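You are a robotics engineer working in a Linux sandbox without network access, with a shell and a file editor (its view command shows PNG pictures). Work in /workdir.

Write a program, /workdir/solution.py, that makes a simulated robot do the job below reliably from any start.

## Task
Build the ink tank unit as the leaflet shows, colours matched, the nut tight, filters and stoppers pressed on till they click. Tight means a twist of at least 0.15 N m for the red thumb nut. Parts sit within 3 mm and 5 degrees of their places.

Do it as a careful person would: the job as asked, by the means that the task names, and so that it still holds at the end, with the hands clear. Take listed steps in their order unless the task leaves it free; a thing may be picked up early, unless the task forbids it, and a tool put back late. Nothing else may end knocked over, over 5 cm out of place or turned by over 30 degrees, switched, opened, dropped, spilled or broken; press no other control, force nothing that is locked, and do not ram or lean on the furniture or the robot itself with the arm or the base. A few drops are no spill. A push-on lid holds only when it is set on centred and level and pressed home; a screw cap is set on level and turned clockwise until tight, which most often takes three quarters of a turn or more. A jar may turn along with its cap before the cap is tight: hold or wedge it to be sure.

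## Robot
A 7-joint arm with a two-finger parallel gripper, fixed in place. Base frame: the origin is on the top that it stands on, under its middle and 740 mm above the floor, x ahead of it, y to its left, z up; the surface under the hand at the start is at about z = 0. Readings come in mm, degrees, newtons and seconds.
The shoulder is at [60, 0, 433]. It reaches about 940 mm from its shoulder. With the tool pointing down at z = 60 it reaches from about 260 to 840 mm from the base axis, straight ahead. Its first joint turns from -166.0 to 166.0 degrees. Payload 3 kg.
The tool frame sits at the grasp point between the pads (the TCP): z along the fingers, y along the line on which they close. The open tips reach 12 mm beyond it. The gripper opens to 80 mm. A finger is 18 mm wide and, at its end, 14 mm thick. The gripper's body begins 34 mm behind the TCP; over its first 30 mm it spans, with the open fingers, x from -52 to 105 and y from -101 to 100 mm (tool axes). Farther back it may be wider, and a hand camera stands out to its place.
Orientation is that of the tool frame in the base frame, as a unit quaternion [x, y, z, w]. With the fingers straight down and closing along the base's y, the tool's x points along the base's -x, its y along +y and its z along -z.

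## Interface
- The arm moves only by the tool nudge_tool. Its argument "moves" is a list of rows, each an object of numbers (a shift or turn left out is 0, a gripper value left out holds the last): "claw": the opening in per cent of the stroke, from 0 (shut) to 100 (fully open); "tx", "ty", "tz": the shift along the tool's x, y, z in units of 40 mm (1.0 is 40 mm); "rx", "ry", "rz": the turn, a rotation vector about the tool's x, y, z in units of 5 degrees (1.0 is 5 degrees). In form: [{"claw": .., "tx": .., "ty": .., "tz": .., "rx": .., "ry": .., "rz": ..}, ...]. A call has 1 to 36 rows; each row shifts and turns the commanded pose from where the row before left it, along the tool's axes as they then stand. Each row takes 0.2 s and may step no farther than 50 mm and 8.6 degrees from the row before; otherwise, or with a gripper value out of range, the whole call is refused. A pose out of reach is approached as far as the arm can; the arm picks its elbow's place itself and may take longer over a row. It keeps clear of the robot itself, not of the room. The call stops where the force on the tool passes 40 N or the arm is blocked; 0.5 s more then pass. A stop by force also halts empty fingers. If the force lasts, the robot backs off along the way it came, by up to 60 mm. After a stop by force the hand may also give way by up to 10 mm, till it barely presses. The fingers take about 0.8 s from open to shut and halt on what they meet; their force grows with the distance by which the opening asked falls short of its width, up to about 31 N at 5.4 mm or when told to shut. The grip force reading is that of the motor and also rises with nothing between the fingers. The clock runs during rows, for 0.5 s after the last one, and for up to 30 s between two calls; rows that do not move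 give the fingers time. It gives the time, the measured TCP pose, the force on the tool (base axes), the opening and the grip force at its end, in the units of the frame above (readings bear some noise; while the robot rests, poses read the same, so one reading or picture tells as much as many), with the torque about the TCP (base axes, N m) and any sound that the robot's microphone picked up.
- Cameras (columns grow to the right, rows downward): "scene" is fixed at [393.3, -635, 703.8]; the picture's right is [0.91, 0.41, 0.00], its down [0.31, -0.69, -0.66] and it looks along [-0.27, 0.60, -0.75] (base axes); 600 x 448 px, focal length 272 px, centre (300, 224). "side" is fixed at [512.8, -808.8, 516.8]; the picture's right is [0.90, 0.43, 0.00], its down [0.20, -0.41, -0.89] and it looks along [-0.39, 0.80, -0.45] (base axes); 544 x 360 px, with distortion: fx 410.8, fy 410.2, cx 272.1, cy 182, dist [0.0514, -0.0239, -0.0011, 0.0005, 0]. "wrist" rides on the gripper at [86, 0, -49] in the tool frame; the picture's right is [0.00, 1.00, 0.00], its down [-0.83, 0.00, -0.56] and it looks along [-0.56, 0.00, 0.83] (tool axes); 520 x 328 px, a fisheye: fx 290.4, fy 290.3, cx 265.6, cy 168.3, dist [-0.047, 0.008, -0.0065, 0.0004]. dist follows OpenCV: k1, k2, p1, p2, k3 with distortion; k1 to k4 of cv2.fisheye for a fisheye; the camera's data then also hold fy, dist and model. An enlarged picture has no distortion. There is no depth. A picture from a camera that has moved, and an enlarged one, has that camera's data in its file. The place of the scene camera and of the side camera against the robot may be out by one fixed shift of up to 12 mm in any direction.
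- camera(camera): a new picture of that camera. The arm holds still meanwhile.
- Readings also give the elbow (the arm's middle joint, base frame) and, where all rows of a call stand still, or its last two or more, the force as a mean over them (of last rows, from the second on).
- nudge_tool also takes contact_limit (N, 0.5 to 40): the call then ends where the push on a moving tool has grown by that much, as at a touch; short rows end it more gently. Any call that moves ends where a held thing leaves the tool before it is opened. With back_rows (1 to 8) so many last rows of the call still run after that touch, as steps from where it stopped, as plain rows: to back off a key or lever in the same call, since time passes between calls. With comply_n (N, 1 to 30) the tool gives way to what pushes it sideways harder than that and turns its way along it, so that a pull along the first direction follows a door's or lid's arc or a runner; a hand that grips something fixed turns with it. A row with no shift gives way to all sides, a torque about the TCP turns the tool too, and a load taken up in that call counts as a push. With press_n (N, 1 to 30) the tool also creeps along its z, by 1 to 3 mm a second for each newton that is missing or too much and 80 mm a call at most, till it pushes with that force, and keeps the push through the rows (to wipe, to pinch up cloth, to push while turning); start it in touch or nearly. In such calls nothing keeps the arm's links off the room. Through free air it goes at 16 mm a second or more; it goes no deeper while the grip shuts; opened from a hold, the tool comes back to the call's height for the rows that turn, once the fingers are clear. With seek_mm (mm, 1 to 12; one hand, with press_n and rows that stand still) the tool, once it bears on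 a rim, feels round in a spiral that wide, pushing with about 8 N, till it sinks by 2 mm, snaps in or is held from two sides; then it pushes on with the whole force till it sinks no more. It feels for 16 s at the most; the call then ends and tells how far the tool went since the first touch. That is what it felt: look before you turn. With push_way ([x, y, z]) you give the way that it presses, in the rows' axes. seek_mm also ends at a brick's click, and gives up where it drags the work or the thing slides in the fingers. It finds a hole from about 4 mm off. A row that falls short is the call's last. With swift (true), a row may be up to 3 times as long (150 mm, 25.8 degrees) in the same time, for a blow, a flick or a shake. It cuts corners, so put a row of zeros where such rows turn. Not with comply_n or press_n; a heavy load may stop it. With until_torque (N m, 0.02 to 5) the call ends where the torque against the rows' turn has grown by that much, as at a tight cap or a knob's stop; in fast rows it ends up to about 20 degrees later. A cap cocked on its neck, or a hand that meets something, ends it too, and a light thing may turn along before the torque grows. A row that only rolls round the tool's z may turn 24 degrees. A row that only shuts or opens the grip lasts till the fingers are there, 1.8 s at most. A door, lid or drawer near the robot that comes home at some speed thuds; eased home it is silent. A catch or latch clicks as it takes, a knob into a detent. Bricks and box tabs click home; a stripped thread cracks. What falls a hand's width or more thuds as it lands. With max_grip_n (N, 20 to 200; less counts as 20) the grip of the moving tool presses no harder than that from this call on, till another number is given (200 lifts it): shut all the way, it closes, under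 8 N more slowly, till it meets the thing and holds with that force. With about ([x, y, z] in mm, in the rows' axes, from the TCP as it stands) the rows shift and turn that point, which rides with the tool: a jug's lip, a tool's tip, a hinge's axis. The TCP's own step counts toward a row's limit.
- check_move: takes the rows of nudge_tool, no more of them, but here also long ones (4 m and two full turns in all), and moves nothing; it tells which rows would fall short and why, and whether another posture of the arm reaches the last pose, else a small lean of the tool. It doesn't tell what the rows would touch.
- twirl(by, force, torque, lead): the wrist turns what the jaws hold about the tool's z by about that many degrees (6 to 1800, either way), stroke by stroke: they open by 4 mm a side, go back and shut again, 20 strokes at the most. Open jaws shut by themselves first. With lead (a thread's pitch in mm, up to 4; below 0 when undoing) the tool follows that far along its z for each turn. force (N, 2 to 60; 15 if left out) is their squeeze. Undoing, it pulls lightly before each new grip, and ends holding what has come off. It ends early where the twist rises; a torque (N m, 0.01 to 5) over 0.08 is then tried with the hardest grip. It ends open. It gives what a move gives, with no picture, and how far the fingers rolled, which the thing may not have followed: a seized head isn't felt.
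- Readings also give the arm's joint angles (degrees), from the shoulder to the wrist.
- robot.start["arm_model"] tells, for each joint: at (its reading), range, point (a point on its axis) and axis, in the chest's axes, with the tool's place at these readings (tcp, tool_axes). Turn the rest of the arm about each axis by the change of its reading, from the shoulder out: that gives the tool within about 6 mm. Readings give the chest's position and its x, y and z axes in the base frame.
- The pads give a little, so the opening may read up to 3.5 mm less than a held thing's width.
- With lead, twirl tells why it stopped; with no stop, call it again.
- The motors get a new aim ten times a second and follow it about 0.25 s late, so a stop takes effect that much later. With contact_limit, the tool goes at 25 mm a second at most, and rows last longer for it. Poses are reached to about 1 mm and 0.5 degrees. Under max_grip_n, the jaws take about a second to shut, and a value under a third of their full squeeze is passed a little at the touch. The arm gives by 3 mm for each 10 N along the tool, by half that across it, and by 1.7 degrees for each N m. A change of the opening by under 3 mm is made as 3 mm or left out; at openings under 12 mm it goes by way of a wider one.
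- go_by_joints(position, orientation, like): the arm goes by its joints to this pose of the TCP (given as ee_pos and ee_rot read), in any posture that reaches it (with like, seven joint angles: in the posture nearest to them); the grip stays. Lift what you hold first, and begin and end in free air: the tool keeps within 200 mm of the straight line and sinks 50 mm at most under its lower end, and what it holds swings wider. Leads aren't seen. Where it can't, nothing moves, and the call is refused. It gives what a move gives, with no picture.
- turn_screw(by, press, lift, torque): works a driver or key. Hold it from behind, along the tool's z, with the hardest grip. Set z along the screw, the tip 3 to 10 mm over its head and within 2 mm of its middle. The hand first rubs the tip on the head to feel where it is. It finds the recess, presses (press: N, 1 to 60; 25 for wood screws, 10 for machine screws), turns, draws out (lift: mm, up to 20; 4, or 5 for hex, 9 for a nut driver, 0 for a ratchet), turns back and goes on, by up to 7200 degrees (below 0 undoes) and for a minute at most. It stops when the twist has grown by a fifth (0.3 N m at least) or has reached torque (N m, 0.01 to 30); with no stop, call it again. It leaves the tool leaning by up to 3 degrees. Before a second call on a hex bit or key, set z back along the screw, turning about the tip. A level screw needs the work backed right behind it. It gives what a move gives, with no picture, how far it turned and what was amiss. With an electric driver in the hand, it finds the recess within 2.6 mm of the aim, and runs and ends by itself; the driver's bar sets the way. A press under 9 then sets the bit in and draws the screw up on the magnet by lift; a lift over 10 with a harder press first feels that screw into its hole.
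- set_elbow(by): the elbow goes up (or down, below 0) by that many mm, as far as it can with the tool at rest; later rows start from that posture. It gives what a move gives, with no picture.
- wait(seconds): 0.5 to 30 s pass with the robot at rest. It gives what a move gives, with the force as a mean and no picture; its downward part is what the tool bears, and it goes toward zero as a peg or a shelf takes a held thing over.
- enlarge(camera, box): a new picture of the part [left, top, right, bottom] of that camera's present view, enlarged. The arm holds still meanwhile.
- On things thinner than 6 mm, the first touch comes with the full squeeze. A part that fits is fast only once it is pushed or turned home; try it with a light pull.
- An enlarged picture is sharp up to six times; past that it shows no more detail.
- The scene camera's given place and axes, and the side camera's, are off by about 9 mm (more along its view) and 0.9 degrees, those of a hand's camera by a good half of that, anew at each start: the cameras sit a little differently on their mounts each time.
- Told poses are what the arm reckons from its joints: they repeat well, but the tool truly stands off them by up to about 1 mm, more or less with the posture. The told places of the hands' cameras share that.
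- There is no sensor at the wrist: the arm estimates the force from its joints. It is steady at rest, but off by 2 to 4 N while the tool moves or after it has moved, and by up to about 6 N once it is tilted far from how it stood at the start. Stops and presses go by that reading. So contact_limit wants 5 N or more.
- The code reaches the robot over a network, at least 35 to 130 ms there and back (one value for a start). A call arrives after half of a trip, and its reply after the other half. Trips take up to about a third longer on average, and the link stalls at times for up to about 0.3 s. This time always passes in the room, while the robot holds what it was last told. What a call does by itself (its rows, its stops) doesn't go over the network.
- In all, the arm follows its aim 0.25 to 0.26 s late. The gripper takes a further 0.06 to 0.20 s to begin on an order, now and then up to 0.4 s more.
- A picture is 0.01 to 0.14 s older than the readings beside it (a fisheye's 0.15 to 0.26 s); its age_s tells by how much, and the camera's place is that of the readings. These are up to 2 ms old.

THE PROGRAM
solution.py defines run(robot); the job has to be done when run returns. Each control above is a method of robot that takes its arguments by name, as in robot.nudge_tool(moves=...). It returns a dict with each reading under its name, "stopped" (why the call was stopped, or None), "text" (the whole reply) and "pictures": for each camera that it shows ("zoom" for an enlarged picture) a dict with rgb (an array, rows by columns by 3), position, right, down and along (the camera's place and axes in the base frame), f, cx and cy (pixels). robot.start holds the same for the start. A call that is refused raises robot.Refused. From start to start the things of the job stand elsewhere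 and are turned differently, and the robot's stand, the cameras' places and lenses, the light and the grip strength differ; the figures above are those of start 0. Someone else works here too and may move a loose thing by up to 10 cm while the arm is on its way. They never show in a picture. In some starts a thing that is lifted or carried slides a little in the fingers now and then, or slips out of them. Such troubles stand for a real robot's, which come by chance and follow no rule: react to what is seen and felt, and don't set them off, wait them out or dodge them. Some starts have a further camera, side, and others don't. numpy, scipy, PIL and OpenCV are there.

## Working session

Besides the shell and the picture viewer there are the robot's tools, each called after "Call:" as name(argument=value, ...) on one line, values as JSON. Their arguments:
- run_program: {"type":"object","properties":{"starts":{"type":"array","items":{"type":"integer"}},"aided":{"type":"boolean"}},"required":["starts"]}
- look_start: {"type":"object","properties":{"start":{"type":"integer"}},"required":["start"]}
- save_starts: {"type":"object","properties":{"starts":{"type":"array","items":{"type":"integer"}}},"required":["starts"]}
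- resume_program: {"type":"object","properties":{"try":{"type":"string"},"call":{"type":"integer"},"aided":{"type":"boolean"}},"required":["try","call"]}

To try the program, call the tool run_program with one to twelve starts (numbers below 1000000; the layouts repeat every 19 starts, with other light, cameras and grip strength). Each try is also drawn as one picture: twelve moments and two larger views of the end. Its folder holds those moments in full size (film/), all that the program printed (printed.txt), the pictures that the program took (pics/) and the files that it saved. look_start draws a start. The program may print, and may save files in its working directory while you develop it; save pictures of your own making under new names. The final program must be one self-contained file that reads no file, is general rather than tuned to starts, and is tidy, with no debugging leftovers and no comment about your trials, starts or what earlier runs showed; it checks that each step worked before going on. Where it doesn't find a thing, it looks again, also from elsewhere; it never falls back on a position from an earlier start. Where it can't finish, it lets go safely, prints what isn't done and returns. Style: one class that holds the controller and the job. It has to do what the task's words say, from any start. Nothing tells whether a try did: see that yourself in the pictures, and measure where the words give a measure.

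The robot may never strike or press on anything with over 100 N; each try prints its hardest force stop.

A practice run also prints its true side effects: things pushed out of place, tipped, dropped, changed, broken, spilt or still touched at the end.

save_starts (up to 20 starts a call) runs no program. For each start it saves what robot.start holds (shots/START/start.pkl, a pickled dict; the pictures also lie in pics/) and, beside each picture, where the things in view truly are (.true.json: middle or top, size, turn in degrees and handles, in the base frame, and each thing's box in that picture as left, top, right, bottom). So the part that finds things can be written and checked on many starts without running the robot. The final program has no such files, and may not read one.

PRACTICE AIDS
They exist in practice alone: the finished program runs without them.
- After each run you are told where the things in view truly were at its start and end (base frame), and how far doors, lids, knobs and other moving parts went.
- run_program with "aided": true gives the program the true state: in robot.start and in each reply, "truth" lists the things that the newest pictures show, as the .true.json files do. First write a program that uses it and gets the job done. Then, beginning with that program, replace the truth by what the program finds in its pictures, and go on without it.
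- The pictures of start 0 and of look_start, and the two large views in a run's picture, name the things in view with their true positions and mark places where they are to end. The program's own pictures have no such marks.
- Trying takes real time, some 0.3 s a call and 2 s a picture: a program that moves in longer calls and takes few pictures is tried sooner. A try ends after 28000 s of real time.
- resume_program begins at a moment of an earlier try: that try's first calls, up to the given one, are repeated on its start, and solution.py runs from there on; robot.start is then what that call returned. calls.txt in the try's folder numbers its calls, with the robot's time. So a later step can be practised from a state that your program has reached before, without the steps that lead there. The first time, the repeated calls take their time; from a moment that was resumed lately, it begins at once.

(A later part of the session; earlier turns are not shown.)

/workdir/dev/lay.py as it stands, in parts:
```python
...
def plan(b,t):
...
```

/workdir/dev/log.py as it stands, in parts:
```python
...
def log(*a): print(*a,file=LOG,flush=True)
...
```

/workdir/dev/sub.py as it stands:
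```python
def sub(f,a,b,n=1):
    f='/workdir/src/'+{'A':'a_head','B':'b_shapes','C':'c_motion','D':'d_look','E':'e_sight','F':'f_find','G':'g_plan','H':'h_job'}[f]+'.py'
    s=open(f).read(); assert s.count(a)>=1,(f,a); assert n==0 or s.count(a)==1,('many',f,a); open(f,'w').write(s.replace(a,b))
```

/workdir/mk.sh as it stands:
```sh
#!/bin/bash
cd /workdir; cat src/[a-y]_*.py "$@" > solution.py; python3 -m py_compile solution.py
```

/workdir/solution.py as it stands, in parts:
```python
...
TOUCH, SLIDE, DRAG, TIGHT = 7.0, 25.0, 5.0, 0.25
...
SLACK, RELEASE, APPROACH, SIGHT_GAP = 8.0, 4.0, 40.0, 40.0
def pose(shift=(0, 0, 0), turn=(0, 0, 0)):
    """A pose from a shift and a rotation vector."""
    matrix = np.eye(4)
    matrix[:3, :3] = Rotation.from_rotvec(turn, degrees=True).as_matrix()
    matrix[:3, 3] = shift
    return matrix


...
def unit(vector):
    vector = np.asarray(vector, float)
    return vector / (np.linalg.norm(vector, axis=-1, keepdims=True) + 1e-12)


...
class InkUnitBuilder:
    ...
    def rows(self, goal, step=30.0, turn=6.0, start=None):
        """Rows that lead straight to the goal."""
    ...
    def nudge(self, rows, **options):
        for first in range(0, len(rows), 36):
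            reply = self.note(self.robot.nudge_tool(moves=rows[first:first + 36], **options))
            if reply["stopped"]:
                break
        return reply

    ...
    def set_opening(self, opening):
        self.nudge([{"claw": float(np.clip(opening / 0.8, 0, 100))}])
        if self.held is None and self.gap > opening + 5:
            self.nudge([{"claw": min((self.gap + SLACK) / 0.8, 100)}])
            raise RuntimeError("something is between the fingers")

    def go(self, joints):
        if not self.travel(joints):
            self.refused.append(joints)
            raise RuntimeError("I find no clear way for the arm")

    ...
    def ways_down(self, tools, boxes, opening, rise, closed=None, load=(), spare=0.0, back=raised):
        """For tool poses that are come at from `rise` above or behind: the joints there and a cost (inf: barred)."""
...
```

```bash
cd /workdir && n=$(grep -n "DROP black" runs/072_start5013/log.txt | head -1 | cut -d: -f1); sed -n "$((n+100)),+50p" runs/072_start5013/log.txt | cut -c1-200; python3 dev/rp.py 072_start5013 241 247 235 225
```

```text
  lower left 0.0
  set_on done
  fit263 sight_unit holder share 0.74 ev 6.3 moved [-0.  -0.2 -1.3] [-0.   0.  -0.2] err [-0.2 -0.9 -1.5]
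  fit264 sight_unit holder share 0.74 ev 6.3 moved [-0.  -0.2 -1.3] [-0.   0.  -0.2] err [-0.2 -0.9 -1.5]
  fit265 height_on_seat magenta tank share 0.82 ev 6.8 moved [-0.7 -0.2 -0.2] [-0.4  0.7  0.8] err [-0.9 -0.9 -1.5]
  fit266 height_on_seat magenta tank share 0.82 ev 6.8 moved [-0.7 -0.2 -0.2] [-0.4  0.7  0.8] err [-0.9 -0.9 -1.5]
  fit267 height_on_seat magenta tank share 0.84 ev 7.1 moved [-0.7 -0.2 -3.2] [-0.4  0.7  0.8] err [-0.9 -0.9 -1.5]
  fit268 height_on_seat magenta tank share 0.84 ev 7.1 moved [-0.7 -0.2 -3.2] [-0.4  0.7  0.8] err [-0.9 -0.9 -1.5]
  fit269 height_on_seat magenta tank share 0.35 ev -0.8 moved [-1.2 -0.1  0. ] [ 0.6  2.7 -0.6] err [-1.2 -0.9  4.7]
  fit270 height_on_seat magenta tank share 0.84 ev 7.1 moved [-0.7 -0.2 -6.2] [-0.4  0.7  0.8] err [-0.9 -0.9 -1.5]
  fit271 height_on_seat magenta tank share 0.32 ev -1.3 moved [-1.7 -0.  -4.8] [ 1.1 -1.7 -0.8] err [-2.  -0.8  2.9]
  fit272 height_on_seat magenta tank share 0.34 ev -1.0 moved [-1.4 -0.3 -3.2] [ 1.1  2.9 -0.2] err [-1.4 -1.1  4.5]
  height -0.17228463886936396
== black tank call 458 t 890 cpu 377
  sight273 examine black tank ['0.84/7.8', '0.84/7.8', '0.82/7.4'] [181.6 360.1  27.2] axis [-0.2  1.  -0. ] err [-0.3 -1.  -2.8] 3.0s
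  fit274 examine black tank share 0.67 ev 4.9 moved [-0.5 -0.1 -0. ] [-0.  0.  0.] err [-0.8 -1.1 -0.1]
  fit275 examine fittings tray share 0.00 ev -0.0 moved [0. 0. 0.] [-0.  0. -0.] 
  fit276 examine tank tray share 0.88 ev 6.7 moved [-1.1 -0.4 -0.1] [-0.  0.  0.] 
  take277 None 0.0s
  take278 None 0.0s
  take279 cost 13.8 w 50 tool z [-0.2, -0.5, -0.84] at [175.1 389.4  36.3] part in hand [-57.8   1.2  35.3] 1.9s
  fit280 close_on black tank share 0.64 ev 3.3 moved [ 0.3 -0.4 -0. ] [-0.   0.   0.2] err [-0.6 -1.5 -0.1]
   #471 nudge_tool {'contact_limit': 7.0} [174.8 389.   70.2] F [ 0.1  2.5 -3.1] gap 62.1  stopped in row 3: the force on the tool changed by as much as was asked 
  lower left 33.9
!! Trouble with the black tank: something was in the way of the fingers at the black tank.
  RECOVER
== black tank call 474 t 919 cpu 383
  sight281 examine black tank ['0.78/6.8'] [181.2 359.5  27.9] axis [-0.3  1.   0. ] err [-0.8 -1.6 -2. ] 7.6s
  sight282 examine black tank ['0.78/6.8', '0.55/2.6', '0.51/2.0'] [181.2 359.5  27.9] axis [-0.3  1.   0. ] err [-0.8 -1.6 -2. ] 10.7s
  fit283 examine black tank share 0.64 ev 4.3 moved [-0.1  0.5 -0. ] [ 0.  -0.   0.1] err [-0.9 -1.1  0.1]
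  fit284 examine fittings tray share 0.00 ev -0.0 moved [0. 0. 0.] [-0.  0. -0.] 
  fit285 examine tank tray share 0.85 ev 6.0 moved [-0.2  1.1 -0.1] [-0.  0.  0.] 
  take286 None 0.0s
  take287 None 0.0s
  take288 cost 17.2 w 50 tool z [-0.17, -0.53, -0.83] at [174.5 389.3  36.4] part in hand [56.7 -1.2 37.2] 1.7s
  fit289 close_on black tank share 0.46 ev 0.7 moved [-0.9 -0.1 -0. ] [-0.  -0.   0.7] err [-1.8 -1.3  0.1]
   #486 nudge_tool {'contact_limit': 7.0} [173.5 389.2  70.8] F [-0.6  2.3 -1.2] gap 61.9  stopped in row 3: the force on the tool changed by as much as was asked 
  lower left 34.4
!! SKIP black tank
!! SKIP black filter
!! SKIP black stopper
!! Trouble with the black tank: something was in the way of the fingers at the black tank.
  RECOVER
== clamp bar call 489 t 949 cpu 396
  sight290 examine clamp bar ['0.89/7.1', '0.89/6.2'] [139.3 285.1  18.2] axis [ 0. -0.  1.] err [-0.7 -0.9 -0.8] 0.7s
  fit291 examine clamp bar share 0.88 ev 7.0 moved [-0.   0.1 -0. ] [0.  0.  0.1] err [-0.8 -0.8 -0.8]
  fit292 examine fittings tray share 0.00 ev -0.0 moved [0. 0. 0.] [-0.  0. -0.] 
  fit293 examine tank tray share 0.78 ev 8.5 moved [ 1.2  0.8 -0.2] [-0.   0.   0.1] 
  fit294 watch_tanks black tank share 0.84 ev 3.9 moved [ 2.1  0.1 -3.1] [0.4 0.3 0.3] err [-0.8 -1.1 -2.9]
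  take295 cost 6.9 w 13 tool z [0.0, -0.0, -1.0] at [139.2 285.2  22.5] part in hand [ 0.  -0.   4.3] 0.1s
  fit296 close_on clamp bar share 0.88 ev 5.8 moved [ 0.2  0.7 -0. ] [0. 0. 0.] err [-0.5 -0.1 -0.8]
```

View /workdir/runs/072_start5013/film.png

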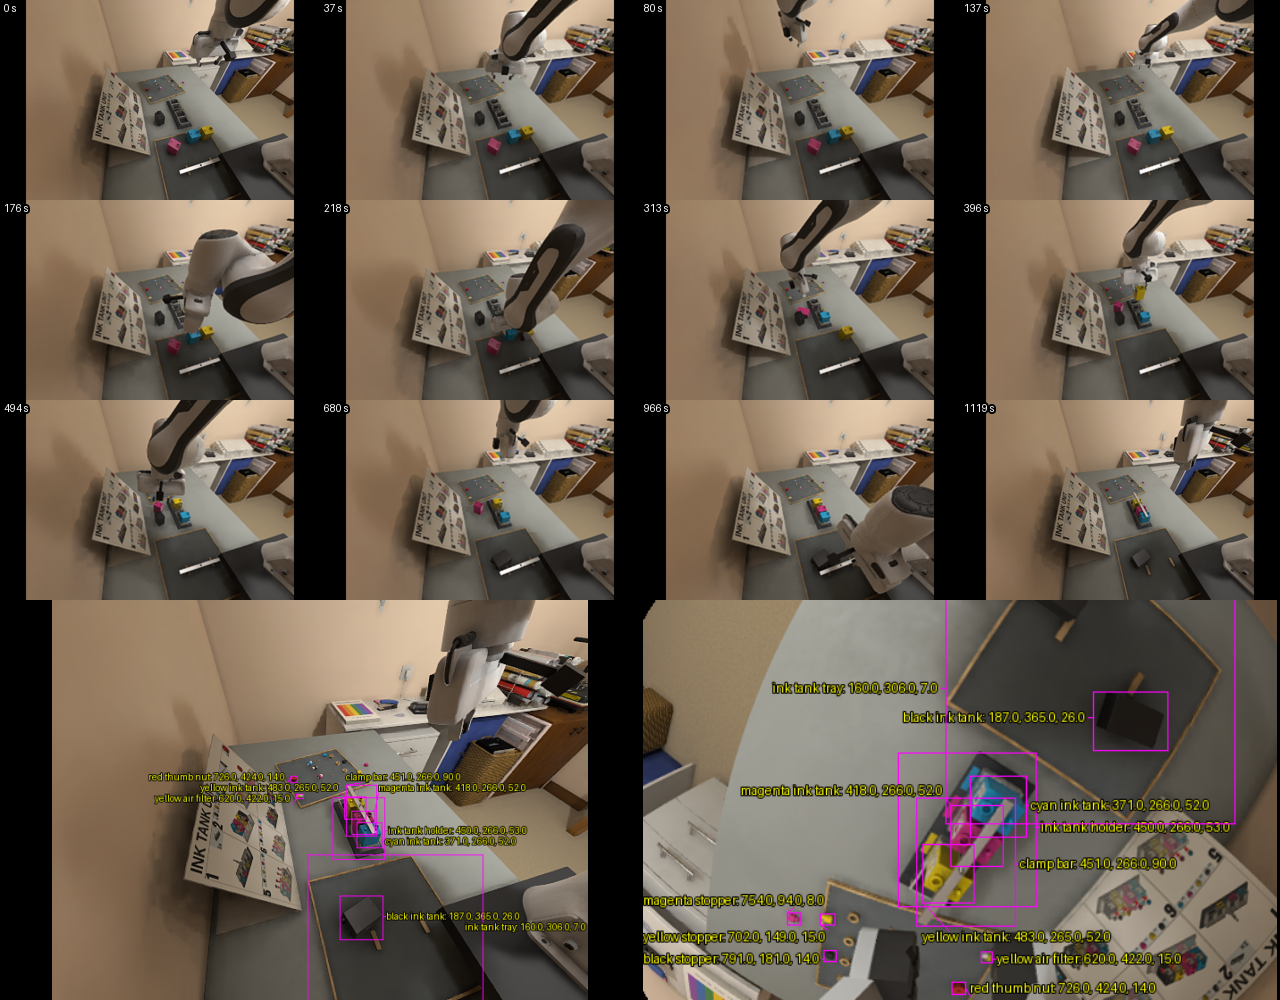

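```bash
cd /workdir && grep -H -A1 -E "contact_limit': 7.0.*stopped in row [1-4]:" runs/0[5-7]*/log.txt | grep -B1 -E "lower left (1[0-9]|[2-9][0-9])" | cut -c1-170 | head -40; sed -n '402,408p' runs/072_start5013/calls.txt | cut -c1-300; cat src/c_motion.py | sed -n 1,140p
```

```text
runs/058_start133/log.txt:   #199 nudge_tool {'contact_limit': 7.0} [265.6  81.9 106.6] F [ 2.  -0.3 -0.8] gap 49.1  stopped in row 2: the force on the tool changed by as
runs/058_start133/log.txt-  lower left 22.6
--
runs/058_start137/log.txt:   #211 nudge_tool {'contact_limit': 7.0} [479.  266.9 101.3] F [-1.2 -0.7 -0.1] gap 49.9  stopped in row 2: the force on the tool changed by as
runs/058_start137/log.txt-  lower left 21.9
--
runs/058_start140/log.txt:   #322 nudge_tool {'contact_limit': 7.0} [265.   50.9 113.8] F [ 0.2 -0.6  0. ] gap 12.9  stopped in row 2: the force on the tool changed by as
runs/058_start140/log.txt-  lower left 19.3
--
runs/064_start145/log.txt:   #315 nudge_tool {'contact_limit': 7.0} [444.3 170.1 111.4] F [-1.9 -0.1  0.7] gap 12.8  stopped in row 2: the force on the tool changed by as
runs/064_start145/log.txt-  lower left 19.8
--
runs/064_start150/log.txt:   #213 nudge_tool {'contact_limit': 7.0} [265.4  83.5 101.7] F [ 1.9 -1.2  1.8] gap 50.0  stopped in row 2: the force on the tool changed by as
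runs/064_start150/log.txt-  lower left 23.1
--
runs/064_start155/log.txt:   #280 nudge_tool {'contact_limit': 7.0} [265.3 150.  113. ] F [-0.1 -0.2 -0.4] gap 12.8  stopped in row 2: the force on the tool changed by as
runs/064_start155/log.txt-  lower left 19.8
--
runs/067_start165/log.txt:   #212 nudge_tool {'contact_limit': 7.0} [266.9  19.2 101.6] F [-2.6  0.3  1.1] gap 50.1  stopped in row 2: the force on the tool changed by as
runs/067_start165/log.txt-  lower left 22.0
--
runs/072_start5011/log.txt:   #398 nudge_tool {'contact_limit': 7.0} [524.7 -71.4  89.5] F [-3.  -1.4  3.7] gap 58.0  stopped in row 2: the force on the tool changed by a
runs/072_start5011/log.txt-  lower left 40.6
--
runs/072_start5012/log.txt:   #541 nudge_tool {'contact_limit': 7.0} [266.1  51.  113.4] F [-0.9 -1.3  0.3] gap 12.8  stopped in row 2: the force on the tool changed by a
runs/072_start5012/log.txt-  lower left 20.0
--
runs/072_start5013/log.txt:   #405 nudge_tool {'contact_limit': 7.0} [173.6 389.4  70.9] F [-0.9  1.9  0.9] gap 61.8  stopped in row 3: the force on the tool changed by a
runs/072_start5013/log.txt-  lower left 34.5
--
runs/072_start5013/log.txt:   #471 nudge_tool {'contact_limit': 7.0} [174.8 389.   70.2] F [ 0.1  2.5 -3.1] gap 62.1  stopped in row 3: the force on the tool changed by a
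runs/072_start5013/log.txt-  lower left 33.9
--
runs/072_start5013/log.txt:   #486 nudge_tool {'contact_limit': 7.0} [173.5 389.2  70.8] F [-0.6  2.3 -1.2] gap 61.9  stopped in row 3: the force on the tool changed by a
runs/072_start5013/log.txt-  lower left 34.4
402 815.7 s wait
403 815.7 s enlarge
404 816.5 s nudge_tool
405 817.7 s nudge_tool
406 818.7 s wait
407 818.8 s check_move
408 820.1 s nudge_tool

class InkUnitBuilder:
    """The controller (kinematics, planning, moves, sight) and the job."""

    def __init__(self, robot):
        self.robot = robot
        self.mishaps = (RuntimeError, ValueError, cv2.error, robot.Refused)
        names = [("holder", "holder", "magenta"), ("leaflet", "leaflet", None),
                 ("fittings tray", "rack", "wood"), ("tank tray", "tray", "wood")]
        names += [(f"{colour} tank", "tank", colour) for colour in COLOURS] + [("thumb nut", "nut", "red")]
        names += [(f"{colour} {kind}", kind, colour) for kind in ("filter", "stopper") for colour in COLOURS]
        self.things = {name: SimpleNamespace(name=name, kind=kind, colour=colour, pose=None, home=None, grip=None,
                                             width=None, doubt=5.0, tries=0, failed=[], begun=False, seated=False)
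                       for name, kind, colour in names + [("clamp bar", "bar", None)]}
        self.holder, self.leaflet = self.things["holder"], self.things["leaflet"]
        self.trays = [thing for thing in self.things.values() if thing.colour == "wood"]
        self.held, self.clicked, self.known_ground, self.refused = None, False, None, []
        self.note(robot.start)
        self.lens = robot.start["pictures"]["wrist"]
        self.camera = np.linalg.inv(self.tool) @ eye_of(self.lens)
        self.mount = np.zeros(6)
        model = robot.start["arm_model"]
        chest = np.array(robot.start["chest position"], float)
        self.zero, self.limits = np.array(model["at"]), np.array(model["range"])
        self.pivots, self.axes = np.array(model["point"]) + chest, unit(model["axis"])
        self.zero_tool = pose(np.array(model["tcp"]) + chest)
        self.zero_tool[:3, :3] = Rotation.from_matrix(np.array(model["tool_axes"]).T).as_matrix()

    def note(self, reply):
        """Keeps the readings of a reply. A hard knock or a loss ends whatever was being done."""
        self.tool = pose(reply["ee_pos"])
        self.tool[:3, :3] = Rotation.from_quat(reply["ee_rot"]).as_matrix()
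        self.joints = np.array(reply["joint angles"], float)
        self.gap = reply["finger_gap"]
        self.listen(str(reply.get("heard")))
        if "passed its limit" in str(reply.get("stopped")):
            self.holder.doubt = 5.0
        if any(words in str(reply.get("stopped")) for words in ("passed its limit", "left the tool")):
            raise RuntimeError(reply["stopped"].split(";")[0])
        return reply

    def listen(self, sounds):
        """A snap is a part that clicks home. A pop is one that comes loose again, which may be any near the hand."""
        if "snap" in sounds or "pop" in sounds:
            self.clicked = sounds.rfind("snap") > sounds.rfind("pop")
        for part in self.riders(self.holder) * ("pop" in sounds):
            if part.kind in PORT_Y and np.linalg.norm(self.middle(part) - self.tool[:3, 3]) < 70:
                part.seated = False

    # ------------------------------------------------------------------ kinematics

    def forward(self, joints):
        """Tool poses, joint pivots and joint axes for rows of joint angles."""
        moved = np.tile(np.eye(4), (len(joints), 1, 1))
        pivots, axes = [], []
        for angles, pivot, axis in zip((joints - self.zero).T, self.pivots, self.axes):
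            pivots.append(moved[:, :3, :3] @ pivot + moved[:, :3, 3])
            axes.append(moved[:, :3, :3] @ axis)
            step = np.tile(np.eye(4), (len(joints), 1, 1))
            step[:, :3, :3] = turns(axis, angles)
            step[:, :3, 3] = pivot - step[:, :3, :3] @ pivot
            moved = moved @ step
        return moved @ self.zero_tool, np.stack(pivots, 1), np.stack(axes, 1)

    def follow(self, goals, seeds):
        """Joint angles near the seeds for tool poses, and which of the poses they reach."""
        goals = np.array(goals)
        joints = np.array(np.broadcast_to(seeds, (len(goals), 7)), float)
        for _ in range(25):
            tools, pivots, axes = self.forward(joints)
            miss = np.hstack([(goals[:, :3, 3] - tools[:, :3, 3]) / 250,
                              np.radians(turn_of(goals @ np.linalg.inv(tools)))])
            if np.abs(miss).max() < 1e-4:
                break
            jacobian = np.concatenate([np.cross(axes, tools[:, None, :3, 3] - pivots) / 250, axes], 2)
            normal = jacobian.transpose(0, 2, 1) @ jacobian + 2e-4 * np.eye(6)
            step = np.degrees(jacobian @ np.linalg.solve(normal, miss[..., None]))[..., 0]
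            joints += step / np.maximum(1, np.abs(step).max(axis=1, keepdims=True) / 15)
            joints = np.clip(joints, self.limits[:, 0] + 1, self.limits[:, 1] - 1)
        return joints, np.linalg.norm(miss, axis=1) < 0.003

    def solutions(self, goals):
        """For each tool pose a row of postures that reach it, spread over the last joint's range, with costs."""
        shoulder, elbow, wrist, flange = self.pivots[[1, 3, 5, 6]]
        axes, moved = self.axes, (np.array(goals) @ np.linalg.inv(self.zero_tool))[:, None]
        roll = np.arange(self.limits[6, 0] + 8, self.limits[6, 1] - 7, 6.0) - self.zero[6]
        turn = moved[..., :3, :3] @ turns(axes[6], -roll)
        reach = turned(moved[..., :3, :3], flange) + moved[..., :3, 3] + turned(turn, wrist - flange) - shoulder
        fore, upper = wrist - elbow, shoulder - elbow
        cosine = ((fore @ fore + upper @ upper - np.sum(reach * reach, -1))
                  / (2 * np.linalg.norm(fore) * np.linalg.norm(upper)))
        folded = angle_about(axes[3], fore, upper)
        bend = folded - np.sign(folded) * np.degrees(np.arccos(np.where(np.abs(cosine) < 0.99, cosine, np.nan)))
        found = []
        for wrist_branch in (1, -1):
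            twist, tilt = two_angles(axes[4], axes[5], -turned(np.swapaxes(turn, -1, -2), reach),
                                     turned(turns(axes[3], -bend), upper) - fore, wrist_branch)
            rest = turn @ turns(axes[5], -tilt) @ turns(axes[4], -twist) @ turns(axes[3], -bend)
            for shoulder_branch in (1, -1):
                pan, lean = two_angles(axes[0], axes[1], axes[2], turned(rest, axes[2]), shoulder_branch)
                across = turned(turns(axes[1], -lean) @ turns(axes[0], -pan) @ rest, axes[1])
                swivel = angle_about(axes[2], axes[1], across)
                found.append(np.stack([pan, lean, swivel, bend, twist, tilt, roll + 0 * pan], -1))
        middle = self.limits.mean(axis=1)
        joints = (np.concatenate(found, 1) + self.zero - middle + 180) % 360 - 180 + middle
        room, aside = self.room(joints), np.abs(joints[..., 1] * np.sin(np.radians(joints[..., 2])))
        costs = (np.sum(12 / np.maximum(room, 1), -1) + (joints[..., 2] / 45) ** 2 + (joints[..., 4] / 90) ** 2
                 + (aside / 25) ** 2 + np.maximum(-joints[..., 1] - 20, 0) / 5
                 + np.maximum(np.abs(joints[..., 4]) - 90, 0) / 10)
        allowed = (room.min(axis=-1) > 3.5) & (np.abs(joints[..., 2]) < 85) & (joints[..., 1] > -35) & (aside < 45)
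        return joints, np.where(allowed, costs, np.inf)

    def room(self, joints):
        """How far joints are from their limits."""
        return np.minimum(joints - self.limits[:, 0], self.limits[:, 1] - joints)

    def postures(self, tools, boxes, starts=None):
        """The best posture at each tool pose, or at its start, from which the arm can come to it, and its cost."""
        low, costs = self.solutions(tools)
        high, high_costs = (low, costs) if starts is None else self.solutions(starts)
        costs = np.maximum(costs, high_costs) + np.nan_to_num(np.abs(high - low).max(axis=-1), nan=np.inf) ** 2 / 900
        for joints in self.refused:
            costs += 10 * (np.abs(high - joints)[..., :6].max(axis=-1) < 12)
        row, some = np.nonzero(costs < np.minimum(costs.min(axis=1, keepdims=True) + 2.5, 1e3))
        gaps = np.minimum(self.arm_clearance(low[row, some], boxes), self.arm_clearance(high[row, some], boxes))
        total = np.full(costs.shape, np.inf)
        total[row, some] = np.where(gaps > 0, costs[row, some] + 10 / np.maximum(gaps, 1), np.inf)
        return high[np.arange(len(high)), total.argmin(axis=1)], total.min(axis=1)

    # ------------------------------------------------------------------ clearance

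    @staticmethod
    def solids(kind, frame, pad=0.0):
        """The boxes that a thing of this kind fills; with the leaflet go the wall behind it and the cupboard above."""
        if kind in TURNED:
            return [b for radius, foot, top, _, _ in TURNED[kind] for b in drum(radius, foot, top, frame, pad)]
        if kind == "bar":
            return [box(-np.array(BAR_HALF), BAR_HALF, frame, pad)]
        if kind == "tank":
            (x, y), top = TANK_HALF, TANK_HEIGHT + PORT_HEIGHT
```

View /tmp/a.png

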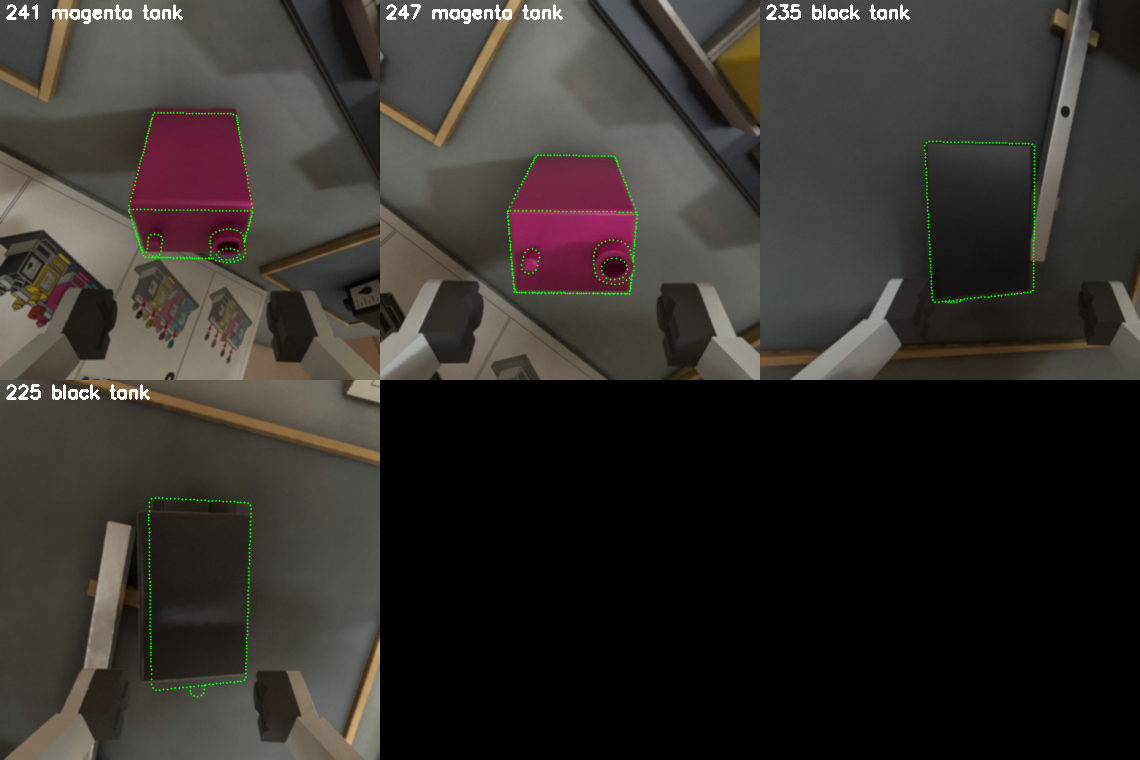

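```bash
cd /workdir && cp -r src dev/src_072 && cat dev/sub.py dev/mkx.py && python3 - <<'E'
import sys; sys.path.insert(0,'dev')
from sub import sub
sub('H','''        """Goes down to the goal, the last `slow` mm gently. Gives the height that is left if a touch stops it."""
        way = self.tool[:3, 3] - goal[:3, 3]
        above = pose(unit(way) * min(slow, np.linalg.norm(way))) @ goal
        reply = self.nudge(self.rows(above, 5.0) + self.rows(goal, 1.0, start=above), contact_limit=TOUCH)
        *aside, left = (self.tool - goal)[:3, 3]
''','''        """Goes down to the goal, the last `slow` mm gently. Gives the height that is left if a touch stops it.

        Setting off may itself read as a touch, so a stop right at the start of a long way gets a second go.
        """
        for _ in range(2):
            way = self.tool[:3, 3] - goal[:3, 3]
            above = pose(unit(way) * min(slow, np.linalg.norm(way))) @ goal
            reply = self.nudge(self.rows(above, 5.0) + self.rows(goal, 1.0, start=above), contact_limit=TOUCH)
            *aside, left = (self.tool - goal)[:3, 3]
            if not reply["stopped"] or left < max(way[2] - 10, 15):
                break
''')
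sub('G','''                repeats = sum(np.abs(grasp.tool[:3, :3] - tool[:3, :3]).max() < 0.2 for tool in thing.failed)
                grasp.joints, grasp.cost = above, grasp.cost + cost + 5 * repeats + 3 * slanting
''','''                grasp.joints, grasp.cost = above, grasp.cost + cost + 5 * self.repeats(thing, grasp.tool) + 3 * slanting
''')
sub('G','''    @staticmethod
    def distinct(thing, grasps):''','''    @staticmethod
    def repeats(thing, tool):
        """How often the hand has come at a thing like this since it last got hold of it."""
        return sum(np.abs(tool - other)[:3, :3].max() < 0.2 for other in thing.failed)

    @staticmethod
    def distinct(thing, grasps):''')
sub('G','''                costs += self.ways_down(shift @ tools, boxes, 0, APPROACH)[1] - 3 * np.log(promise or 1)
''','''                costs += self.ways_down(shift @ tools, boxes, 0, APPROACH)[1] - 3 * np.log(promise or 1)
                costs += [5 * self.repeats(bar, tool) + 4 * tipping * (tool[:3, 2] @ way) for tool in tools]
''')
sub('G','''        A toppled bar is dragged crosswise from near its leading edge, which tips it back.
''','''        A toppled bar is dragged crosswise from near its leading edge, best with the hand ahead, which tips it back.
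''')
sub('H','''        if plan:
            self.set_opening(0)
            self.go(plan.joints)
''','''        if plan:
            bar.failed.append(plan.tool)
            self.set_opening(0)
            self.go(plan.joints)
''')
E
./mk.sh; awk 'length>120' solution.py; cat dev/drop.py dev/only_big.py; grep -n "DRAG" -B8 -A5 dev/log.py
```

```text
def sub(f,a,b,n=1):
    f='/workdir/src/'+{'A':'a_head','B':'b_shapes','C':'c_motion','D':'d_look','E':'e_sight','F':'f_find','G':'g_plan','H':'h_job'}[f]+'.py'
    s=open(f).read(); assert s.count(a)>=1,(f,a); assert n==0 or s.count(a)==1,('many',f,a); open(f,'w').write(s.replace(a,b))
"""mkx.py run fit_index script -> builds solution.py that resumes with that state"""
import sys,base64,zlib,subprocess; sys.path.insert(0,'/workdir/dev')
exec(open('/workdir/dev/s10.py').read().split('def plan')[0])
R=load(sys.argv[1]); i=int(sys.argv[2]); b=withtrays(R,i)
st={k:v for k,v in R.start.items() if k in('arm_model','chest position','ee_pos','ee_rot','finger_gap','joint angles')}
st['pictures']={'wrist':{k:v for k,v in R.start['pictures']['wrist'].items() if k!='rgb'}}
blob=base64.b85encode(zlib.compress(pickle.dumps((st,b.things,b.mount,b.known_ground,b.held and b.held.name,None)))).decode()
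open('/tmp/x_state.py','w').write('''
def resumed(robot):
    import base64,zlib
    st,things,mount,ground,held,home=pickle.loads(zlib.decompress(base64.b85decode(%r)))
    st['pictures']['wrist']['rgb']=np.zeros((328,520,3))
    class W:
        start=st
        def __getattr__(s,k): return getattr(robot,k)
    b=InkUnitBuilder(Spy(W()))
    for n,t in things.items(): vars(b.things[n]).update(vars(t))
    b.mount,b.known_ground,b.held=mount,ground,held and b.things[held]; b.rest(); return b
def run(robot):
    b=resumed(robot)
    try: experiment(b)
    finally: pickle.dump((VIEWS,FITS,b.robot.start),open('fits.pkl','wb'))
def experiment(b): b.build()
'''%blob)
subprocess.run(['./mk.sh','dev/log.py','/tmp/x_state.py']+sys.argv[3:],cwd='/workdir')


# ---- practice only: lets parts fall on the way, to exercise the recovery
DROP={'left':None,'n':{}, 'bad':{}}
def after_pick(b,r,t,take):
    g=DROP.setdefault('rng',np.random.default_rng(int(b.robot.start['pictures']['wrist']['rgb'].sum())))
    n=DROP['n'].get(t.name,0)
    DROP['left']=g.exponential(170) if g.random()<((0.9 if t.kind in('bar','nut') else 0.7) if n==0 else 0.1) else None
wrap('pick',after_pick)
_hop=InkUnitBuilder.hop
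def hop(b,joints,halvings=3):
    if b.held and b.held.kind in ENTRY and DROP['left'] is not None:
        d=np.linalg.norm(b.forward(joints[None])[0][0][:3,3]-b.tool[:3,3])
        if d>DROP['left']:
            f=DROP['left']/d; DROP['left']=None
            _hop(b,b.joints+f*(joints-b.joints))
            DROP['n'][b.held.name]=DROP['n'].get(b.held.name,0)+1
            log('!! DROP',b.held.name,b.middle(b.held,b.tool@b.held.grip),'in holder',carry(np.linalg.inv(b.holder.pose),b.tool[:3,3]))
            b.nudge([{'claw':min(100,(b.gap+9)/0.8)},{},{}]); b.nudge([{'claw':0}])
            raise RuntimeError('the held thing left the tool')
        DROP['left']-=d
    return _hop(b,joints,halvings)
InkUnitBuilder.hop=hop
_work=InkUnitBuilder.work_on
def work_on(b,t):
    try: return _work(b,t)
    except Exception as e:
        if not isinstance(e,RuntimeError): log(traceback.format_exc())
        DROP['bad'][t.name]=DROP['bad'].get(t.name,0)+(3 if "don't find" in str(e) else 0 if 'left the tool' in str(e) else 1)
        if DROP['bad'][t.name]>=6 and not b.held:
            for x in b.things.values():
                if x is t or t.kind=='tank' and x.kind in PORT_Y and x.colour==t.colour or t.kind=='bar' and x.kind=='nut':
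                    x.seated=True; print('SKIP',x.name)
        raise
InkUnitBuilder.work_on=work_on
def print(*a,**k):
    if not str(a[0]).startswith('Trouble'): _print(*a,**k)
    if not k: log('!!',*a)


def _skip(b,r):
    for t in b.things.values():
        if t.kind in TURNED: t.seated=True
wrap('survey',_skip)
75-    _print(*a,**k)
76-    if not k: log('!!',*a)
77-def run(robot):
78-    b=InkUnitBuilder(Spy(robot))
79-    try: b.build()
80-    finally:
81-        log('end t %.0f cpu %.0f calls %d'%(b.robot.t,time.process_time(),b.robot.n))
82-        pickle.dump((VIEWS,FITS,robot.start),open('fits.pkl','wb'))
83:wrap('dragging',lambda b,r,t:log('!! DRAG',r and (r.cost,r.shift[:3,3],r.tool[:3,2].round(2).tolist())))
```

```bash
cd /workdir && python3 dev/mkx.py 072_start5013 273 && grep -n -E "^(45[5-9]|460) " runs/072_start5013/calls.txt
```

```text
455:455 887.5 s nudge_tool
456:456 889.1 s nudge_tool
457:457 890.1 s wait
458:458 890.2 s enlarge
459:459 892.9 s go_by_joints
460:460 893.9 s wait
```

Call:
resume_program(try="072_start5013", call=458, aided=true)

```text
start 5013: the program ran to its end; ended at 1185 s after 172 calls; force stops 0; side effects: none; picture: runs/073_start5013/film.png
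truly, at the start (base frame, mm): ink tank holder middle [450.0, 266.0, 53.0], turned 0.0 degrees; cyan ink tank middle [260.0, 269.0, 48.0], turned 0.0 degrees; magenta ink tank middle [237.0, 380.0, 48.0], turned -48.0 degrees; yellow ink tank middle [260.0, 195.0, 48.0], turned 0.0 degrees; black ink tank middle [412.0, 401.0, 42.0], turned 107.0 degrees; clamp bar middle [140.0, 286.0, 19.0], turned 90.0 degrees; cyan stopper middle [862.0, 252.0, 14.0], turned -110.0 degrees; cyan air filter middle [813.0, 339.0, 15.0], turned -51.0 degrees; magenta stopper middle [754.0, 94.0, 8.0], turned 101.0 degrees; magenta air filter middle [713.0, 319.0, 15.0], turned -52.0 degrees; yellow stopper middle [702.0, 149.0, 15.0], turned 165.0 degrees; yellow air filter middle [620.0, 422.0, 15.0], turned -85.0 degrees; black stopper middle [791.0, 181.0, 14.0], turned -78.0 degrees; black air filter middle [777.0, 323.0, 15.0], turned 112.0 degrees; red thumb nut middle [726.0, 424.0, 14.0], turned 8.0 degrees
truly, at the end (base frame, mm): ink tank holder middle [450.0, 266.0, 53.0], turned 0.0 degrees; cyan ink tank middle [371.0, 266.0, 52.0], turned 0.0 degrees; magenta ink tank middle [418.0, 266.0, 52.0], turned 0.0 degrees; yellow ink tank middle [483.0, 265.0, 52.0], turned 0.0 degrees; black ink tank middle [528.0, 266.0, 52.0], turned 0.0 degrees; clamp bar middle [449.0, 265.0, 90.0], turned -1.0 degrees; cyan stopper middle [862.0, 252.0, 14.0], turned -110.0 degrees; cyan air filter middle [813.0, 339.0, 15.0], turned -51.0 degrees; magenta stopper middle [754.0, 94.0, 8.0], turned 101.0 degrees; magenta air filter middle [713.0, 319.0, 15.0], turned -52.0 degrees; yellow stopper middle [702.0, 149.0, 15.0], turned 165.0 degrees; yellow air filter middle [620.0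, 422.0, 15.0], turned -85.0 degrees; black stopper middle [791.0, 181.0, 14.0], turned -78.0 degrees; black air filter middle [777.0, 323.0, 15.0], turned 112.0 degrees; red thumb nut middle [726.0, 424.0, 14.0], turned 8.0 degrees; ink tank tray middle [190.0, 286.0, 7.0], turned 0.0 degrees
Trouble with the black tank: something was in the way of the fingers at the black tank.
Trouble with the black tank: something was in the way of the fingers at the black tank.
Trouble with the black tank: the black tank is no longer where it was.
Trouble with the black tank: the black tank is no longer where it was.
The ink tank unit is built.
```

```bash
cd /workdir; grep -v -E "check_grip|sight_unit|height_on|tray share" runs/073_start5013/log.txt | cut -c1-200 | head -90
```

```text
== black tank call 1 t 891 cpu 1
  sight0 examine black tank ['0.84/7.8', '0.84/7.8', '0.82/7.3'] [181.6 360.   27.3] axis [-0.2  1.  -0. ] err [-0.3 -1.1 -2.8] 3.1s
  fit1 examine black tank share 0.69 ev 5.2 moved [-0.4 -0.  -0. ] [-0.  0.  0.] err [-0.8 -1.2 -0. ]
  take4 None 0.0s
  take5 None 0.0s
  take6 cost 13.8 w 50 tool z [-0.2, -0.5, -0.84] at [175.2 389.3  36.3] part in hand [-57.9   1.2  35.2] 1.9s
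  fit7 close_on black tank share 0.63 ev 3.2 moved [ 0.1  0.2 -0. ] [-0.   0.   0.3] err [-0.7 -1.  -0. ]
   #14 nudge_tool {'contact_limit': 7.0} [175.8 389.9  69.9] F [ 0.2  2.6 -1.5] gap 61.9  stopped in row 4: the force on the tool changed by as much as was asked 
   #15 nudge_tool {'contact_limit': 7.0} [176.3 390.   69.5] F [ 0.6  2.4 -1.1] gap 62.1  stopped in row 2: the force on the tool changed by as much as was asked 
  lower left 33.2
!! Trouble with the black tank: something was in the way of the fingers at the black tank.
  RECOVER
== black tank call 18 t 920 cpu 7
  sight8 examine black tank ['0.70/4.4', '0.53/2.3', '0.52/2.1'] [181.4 359.4  27.6] axis [-0.3  1.   0. ] err [-0.7 -0.7 -2.3] 3.3s
  fit9 examine black tank share 0.64 ev 4.4 moved [ 0.   0.3 -0. ] [0. 0. 0.] err [-0.6 -0.4  0.2]
  take12 None 0.0s
  take13 None 0.0s
  take14 cost 17.9 w 50 tool z [-0.16, -0.53, -0.83] at [174.2 388.9  36.4] part in hand [56.7 -1.2 37.2] 1.7s
  fit15 close_on black tank share 0.47 ev 0.8 moved [-0.8 -0.3 -0. ] [-0.  -0.   0.8] err [-1.5 -0.7  0.2]
   #30 nudge_tool {'contact_limit': 7.0} [173.5 388.8  71. ] F [-0.9  3.1  0.9] gap 61.9  stopped in row 3: the force on the tool changed by as much as was asked 
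   #31 nudge_tool {'contact_limit': 7.0} [173.3 388.8  71.1] F [-0.9  2.8 -1.2] gap 61.9  stopped in row 2: the force on the tool changed by as much as was asked 
  lower left 34.7
!! Trouble with the black tank: something was in the way of the fingers at the black tank.
  RECOVER
== black tank call 34 t 944 cpu 12
  sight16 examine black tank ['0.77/7.2', '0.77/7.2', '0.76/7.1'] [185.7 358.4  24.6] axis [-0.3  1.   0. ] err [-0.5 -0.8 -1.3] 3.6s
  fit17 examine black tank share 0.69 ev 5.7 moved [-0.3  0.6 -0. ] [0.  0.  0.1] err [-0.9 -0.2  0.3]
  take20 None 0.0s
  take21 None 0.0s
  take22 cost 21.9 w 50 tool z [-0.24, -0.48, -0.84] at [177.3 387.6  36.7] part in hand [-57.1   2.6  36.8] 1.3s
  shifts [array([ 32.3, -19. ,   0. ]), array([31.7,  0. ,  0. ]), array([32.3, 19. ,  0. ]), array([-38.7,   0. ,   0. ]), array([13.8, 24.7,  0. ]), array([-33.6,  19. ,   0. ]), array([-33.6, -19. 
  SLIDE tank tray [ 32.3 -19.    0. ]
   #46 nudge_tool {'contact_limit': 7.0} [ 16.7 395.3  19. ] F [ 1.8  1.2 -2.2] gap 13.0   
  lower left 0.0
   #47 nudge_tool {} [ 16.9 395.4  19.1] F [ 2.5  2.1 -3.2] gap 4.6   
   #50 nudge_tool {'contact_limit': 25.0} [ 48.  376.4  18.9] F [-3.1  2.9 -2.1] gap 4.6   
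   #51 nudge_tool {'contact_limit': 7.0} [ 48.  376.4  18.9] F [-3.   2.9 -2.1] gap 4.6   
  lower left 0.0
== black tank call 53 t 1002 cpu 57
  sight25 examine black tank ['0.82/7.6', '0.82/7.5', '0.82/7.5'] [215.4 338.8  23.6] axis [-0.3  1.  -0. ] err [-0.9 -0.4 -2.4] 2.8s
  fit26 examine black tank share 0.70 ev 5.4 moved [-0.2 -0.4 -0. ] [ 0.  -0.  -0.3] err [-1.  -0.8  0.3]
  take29 None 0.0s
  take30 None 0.0s
  take31 cost 18.5 w 50 tool z [-0.07, -0.53, -0.84] at [205.3 372.1  36.7] part in hand [-59.7   2.6  42.8] 1.2s
  fit32 close_on black tank share 0.70 ev 4.3 moved [ 2.2 -0.9 -0. ] [-0.   0.   0.2] err [ 1.2 -1.7  0.3]
   #67 nudge_tool {'contact_limit': 7.0} [208.  370.4  36.9] F [ 0.2  2.1 -2.2] gap 63.5   
  lower left 0.0
   #68 nudge_tool {} [210.2 372.7  41.2] F [ 2.4  3.1 11.7] gap 53.4   
   #77 nudge_tool {'contact_limit': 7.0} [247.  356.6  79.9] F [-1.2  2.6  1.6] gap 49.8   
  lower left 0.0
  laid
== black tank call 79 t 1047 cpu 63
  sight33 examine black tank ['0.73/7.1', '0.73/7.0', '0.73/7.0'] [249.9 349.1  40.1] axis [-0.  0.  1.] err [-1.1 -0.9 -3.9] 3.8s
  fit34 examine black tank share 0.67 ev 5.9 moved [-0.2 -0.1 -0. ] [ 0.  -0.   0.2] err [-1.3 -1.  -0.2]
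  take37 cost 2.8 w 50 tool z [-0.0, 0.0, -1.0] at [249.7 349.   75.6] part in hand [ 0.  -0.  69.3] 0.2s
  fit38 close_on black tank share 0.36 ev -0.5 moved [-0.5  2.5 -0. ] [-0.   0.   0.7] err [-1.8  1.6 -0.2]
!! Trouble with the black tank: the black tank is no longer where it was.
  RECOVER
== black tank call 92 t 1067 cpu 67
  sight39 examine black tank ['0.73/7.1', '0.73/7.1', '0.73/7.1'] [249.4 349.4  41. ] axis [-0.  0.  1.] err [-1.6 -0.6 -3. ] 4.0s
  fit40 examine black tank share 0.63 ev 5.0 moved [ 0.5  0.1 -0. ] [-0.   0.   0.3] err [-1.1 -0.5 -0.2]
  take43 cost 3.6 w 50 tool z [0.0, -0.0, -1.0] at [249.9 349.5  75.6] part in hand [-0.  -0.  69.3] 0.3s
  fit44 close_on black tank share 0.32 ev -1.2 moved [ 1.8 -2.3 -0. ] [ 0.   0.  -0.5] err [ 0.7 -2.9 -0.2]
!! Trouble with the black tank: the black tank is no longer where it was.
  RECOVER
== black tank call 106 t 1092 cpu 72
  sight45 examine black tank ['0.80/9.0', '0.80/9.0', '0.80/9.0'] [250.3 349.6  41.1] axis [0. 0. 1.] err [-0.6 -0.4 -2.9] 4.0s
  fit46 examine black tank share 0.64 ev 5.5 moved [-0.1 -0.1 -0. ] [ 0. -0.  0.] err [-0.8 -0.5 -0.2]
  take49 cost 3.4 w 50 tool z [0.11, -0.21, -0.97] at [249.9 350.2  75.5] part in hand [-16.   -0.   67.3] 0.2s
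  fit50 close_on black tank share 0.44 ev 0.7 moved [-0.  -0.7 -0. ] [ 0.  -0.   1.3] err [-0.8 -1.2 -0.2]
   #118 nudge_tool {'contact_limit': 7.0} [250.1 349.5  75. ] F [ 0.5  1.7 -2.3] gap 57.8   
  lower left 0.0
   #119 nudge_tool {} [250.1 349.6  75. ] F [ 0.4  1.7 -2.4] gap 49.9   
   #132 nudge_tool {'contact_limit': 7.0} [529.1 265.5 102.2] F [-1.9  1.3 -2. ] gap 49.9   
  lower left 0.0
   #133 nudge_tool {'contact_limit': 7.0} [528.  265.8  79.3] F [0.2 1.  0. ] gap 49.9   
  lower left 0.0
  set_on done
  height -1.5153581698088203
== clamp bar call 137 t 1138 cpu 80
  sight73 examine clamp bar ['0.92/8.2', '0.92/7.3'] [168.5 265.9  18.8] axis [0. 0. 1.] err [-0.5 -0.1 -0.2] 0.8s
  fit74 examine clamp bar share 0.91 ev 8.2 moved [ 0.1 -0.  -0. ] [-0.  0. -0.] err [-0.4 -0.1 -0.2]
  take77 cost 4.8 w 13 tool z [-0.0, 0.0, -1.0] at [168.6 265.9  23.1] part in hand [0.  0.  4.3] 0.1s
  fit78 close_on clamp bar share 0.86 ev 5.5 moved [-0.2 -1.  -0. ] [0.  0.  0.1] err [-0.6 -1.2 -0.2]
   #151 nudge_tool {'contact_limit': 7.0} [168.2 264.7  22.7] F [ 1.   2.4 -1.5] gap 21.0   
  lower left 0.0
   #152 nudge_tool {} [168.2 264.7  22.8] F [ 0.9  1.8 -0.8] gap 12.8   
   #163 nudge_tool {'contact_limit': 7.0} [447.6 265.1 112.9] F [ 0.5  1.4 -1.8] gap 12.8   
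  lower left 0.0
   #164 nudge_tool {'contact_limit': 7.0} [447.8 265.   93.7] F [ 0.7  2.2 -2.1] gap 12.8   
```

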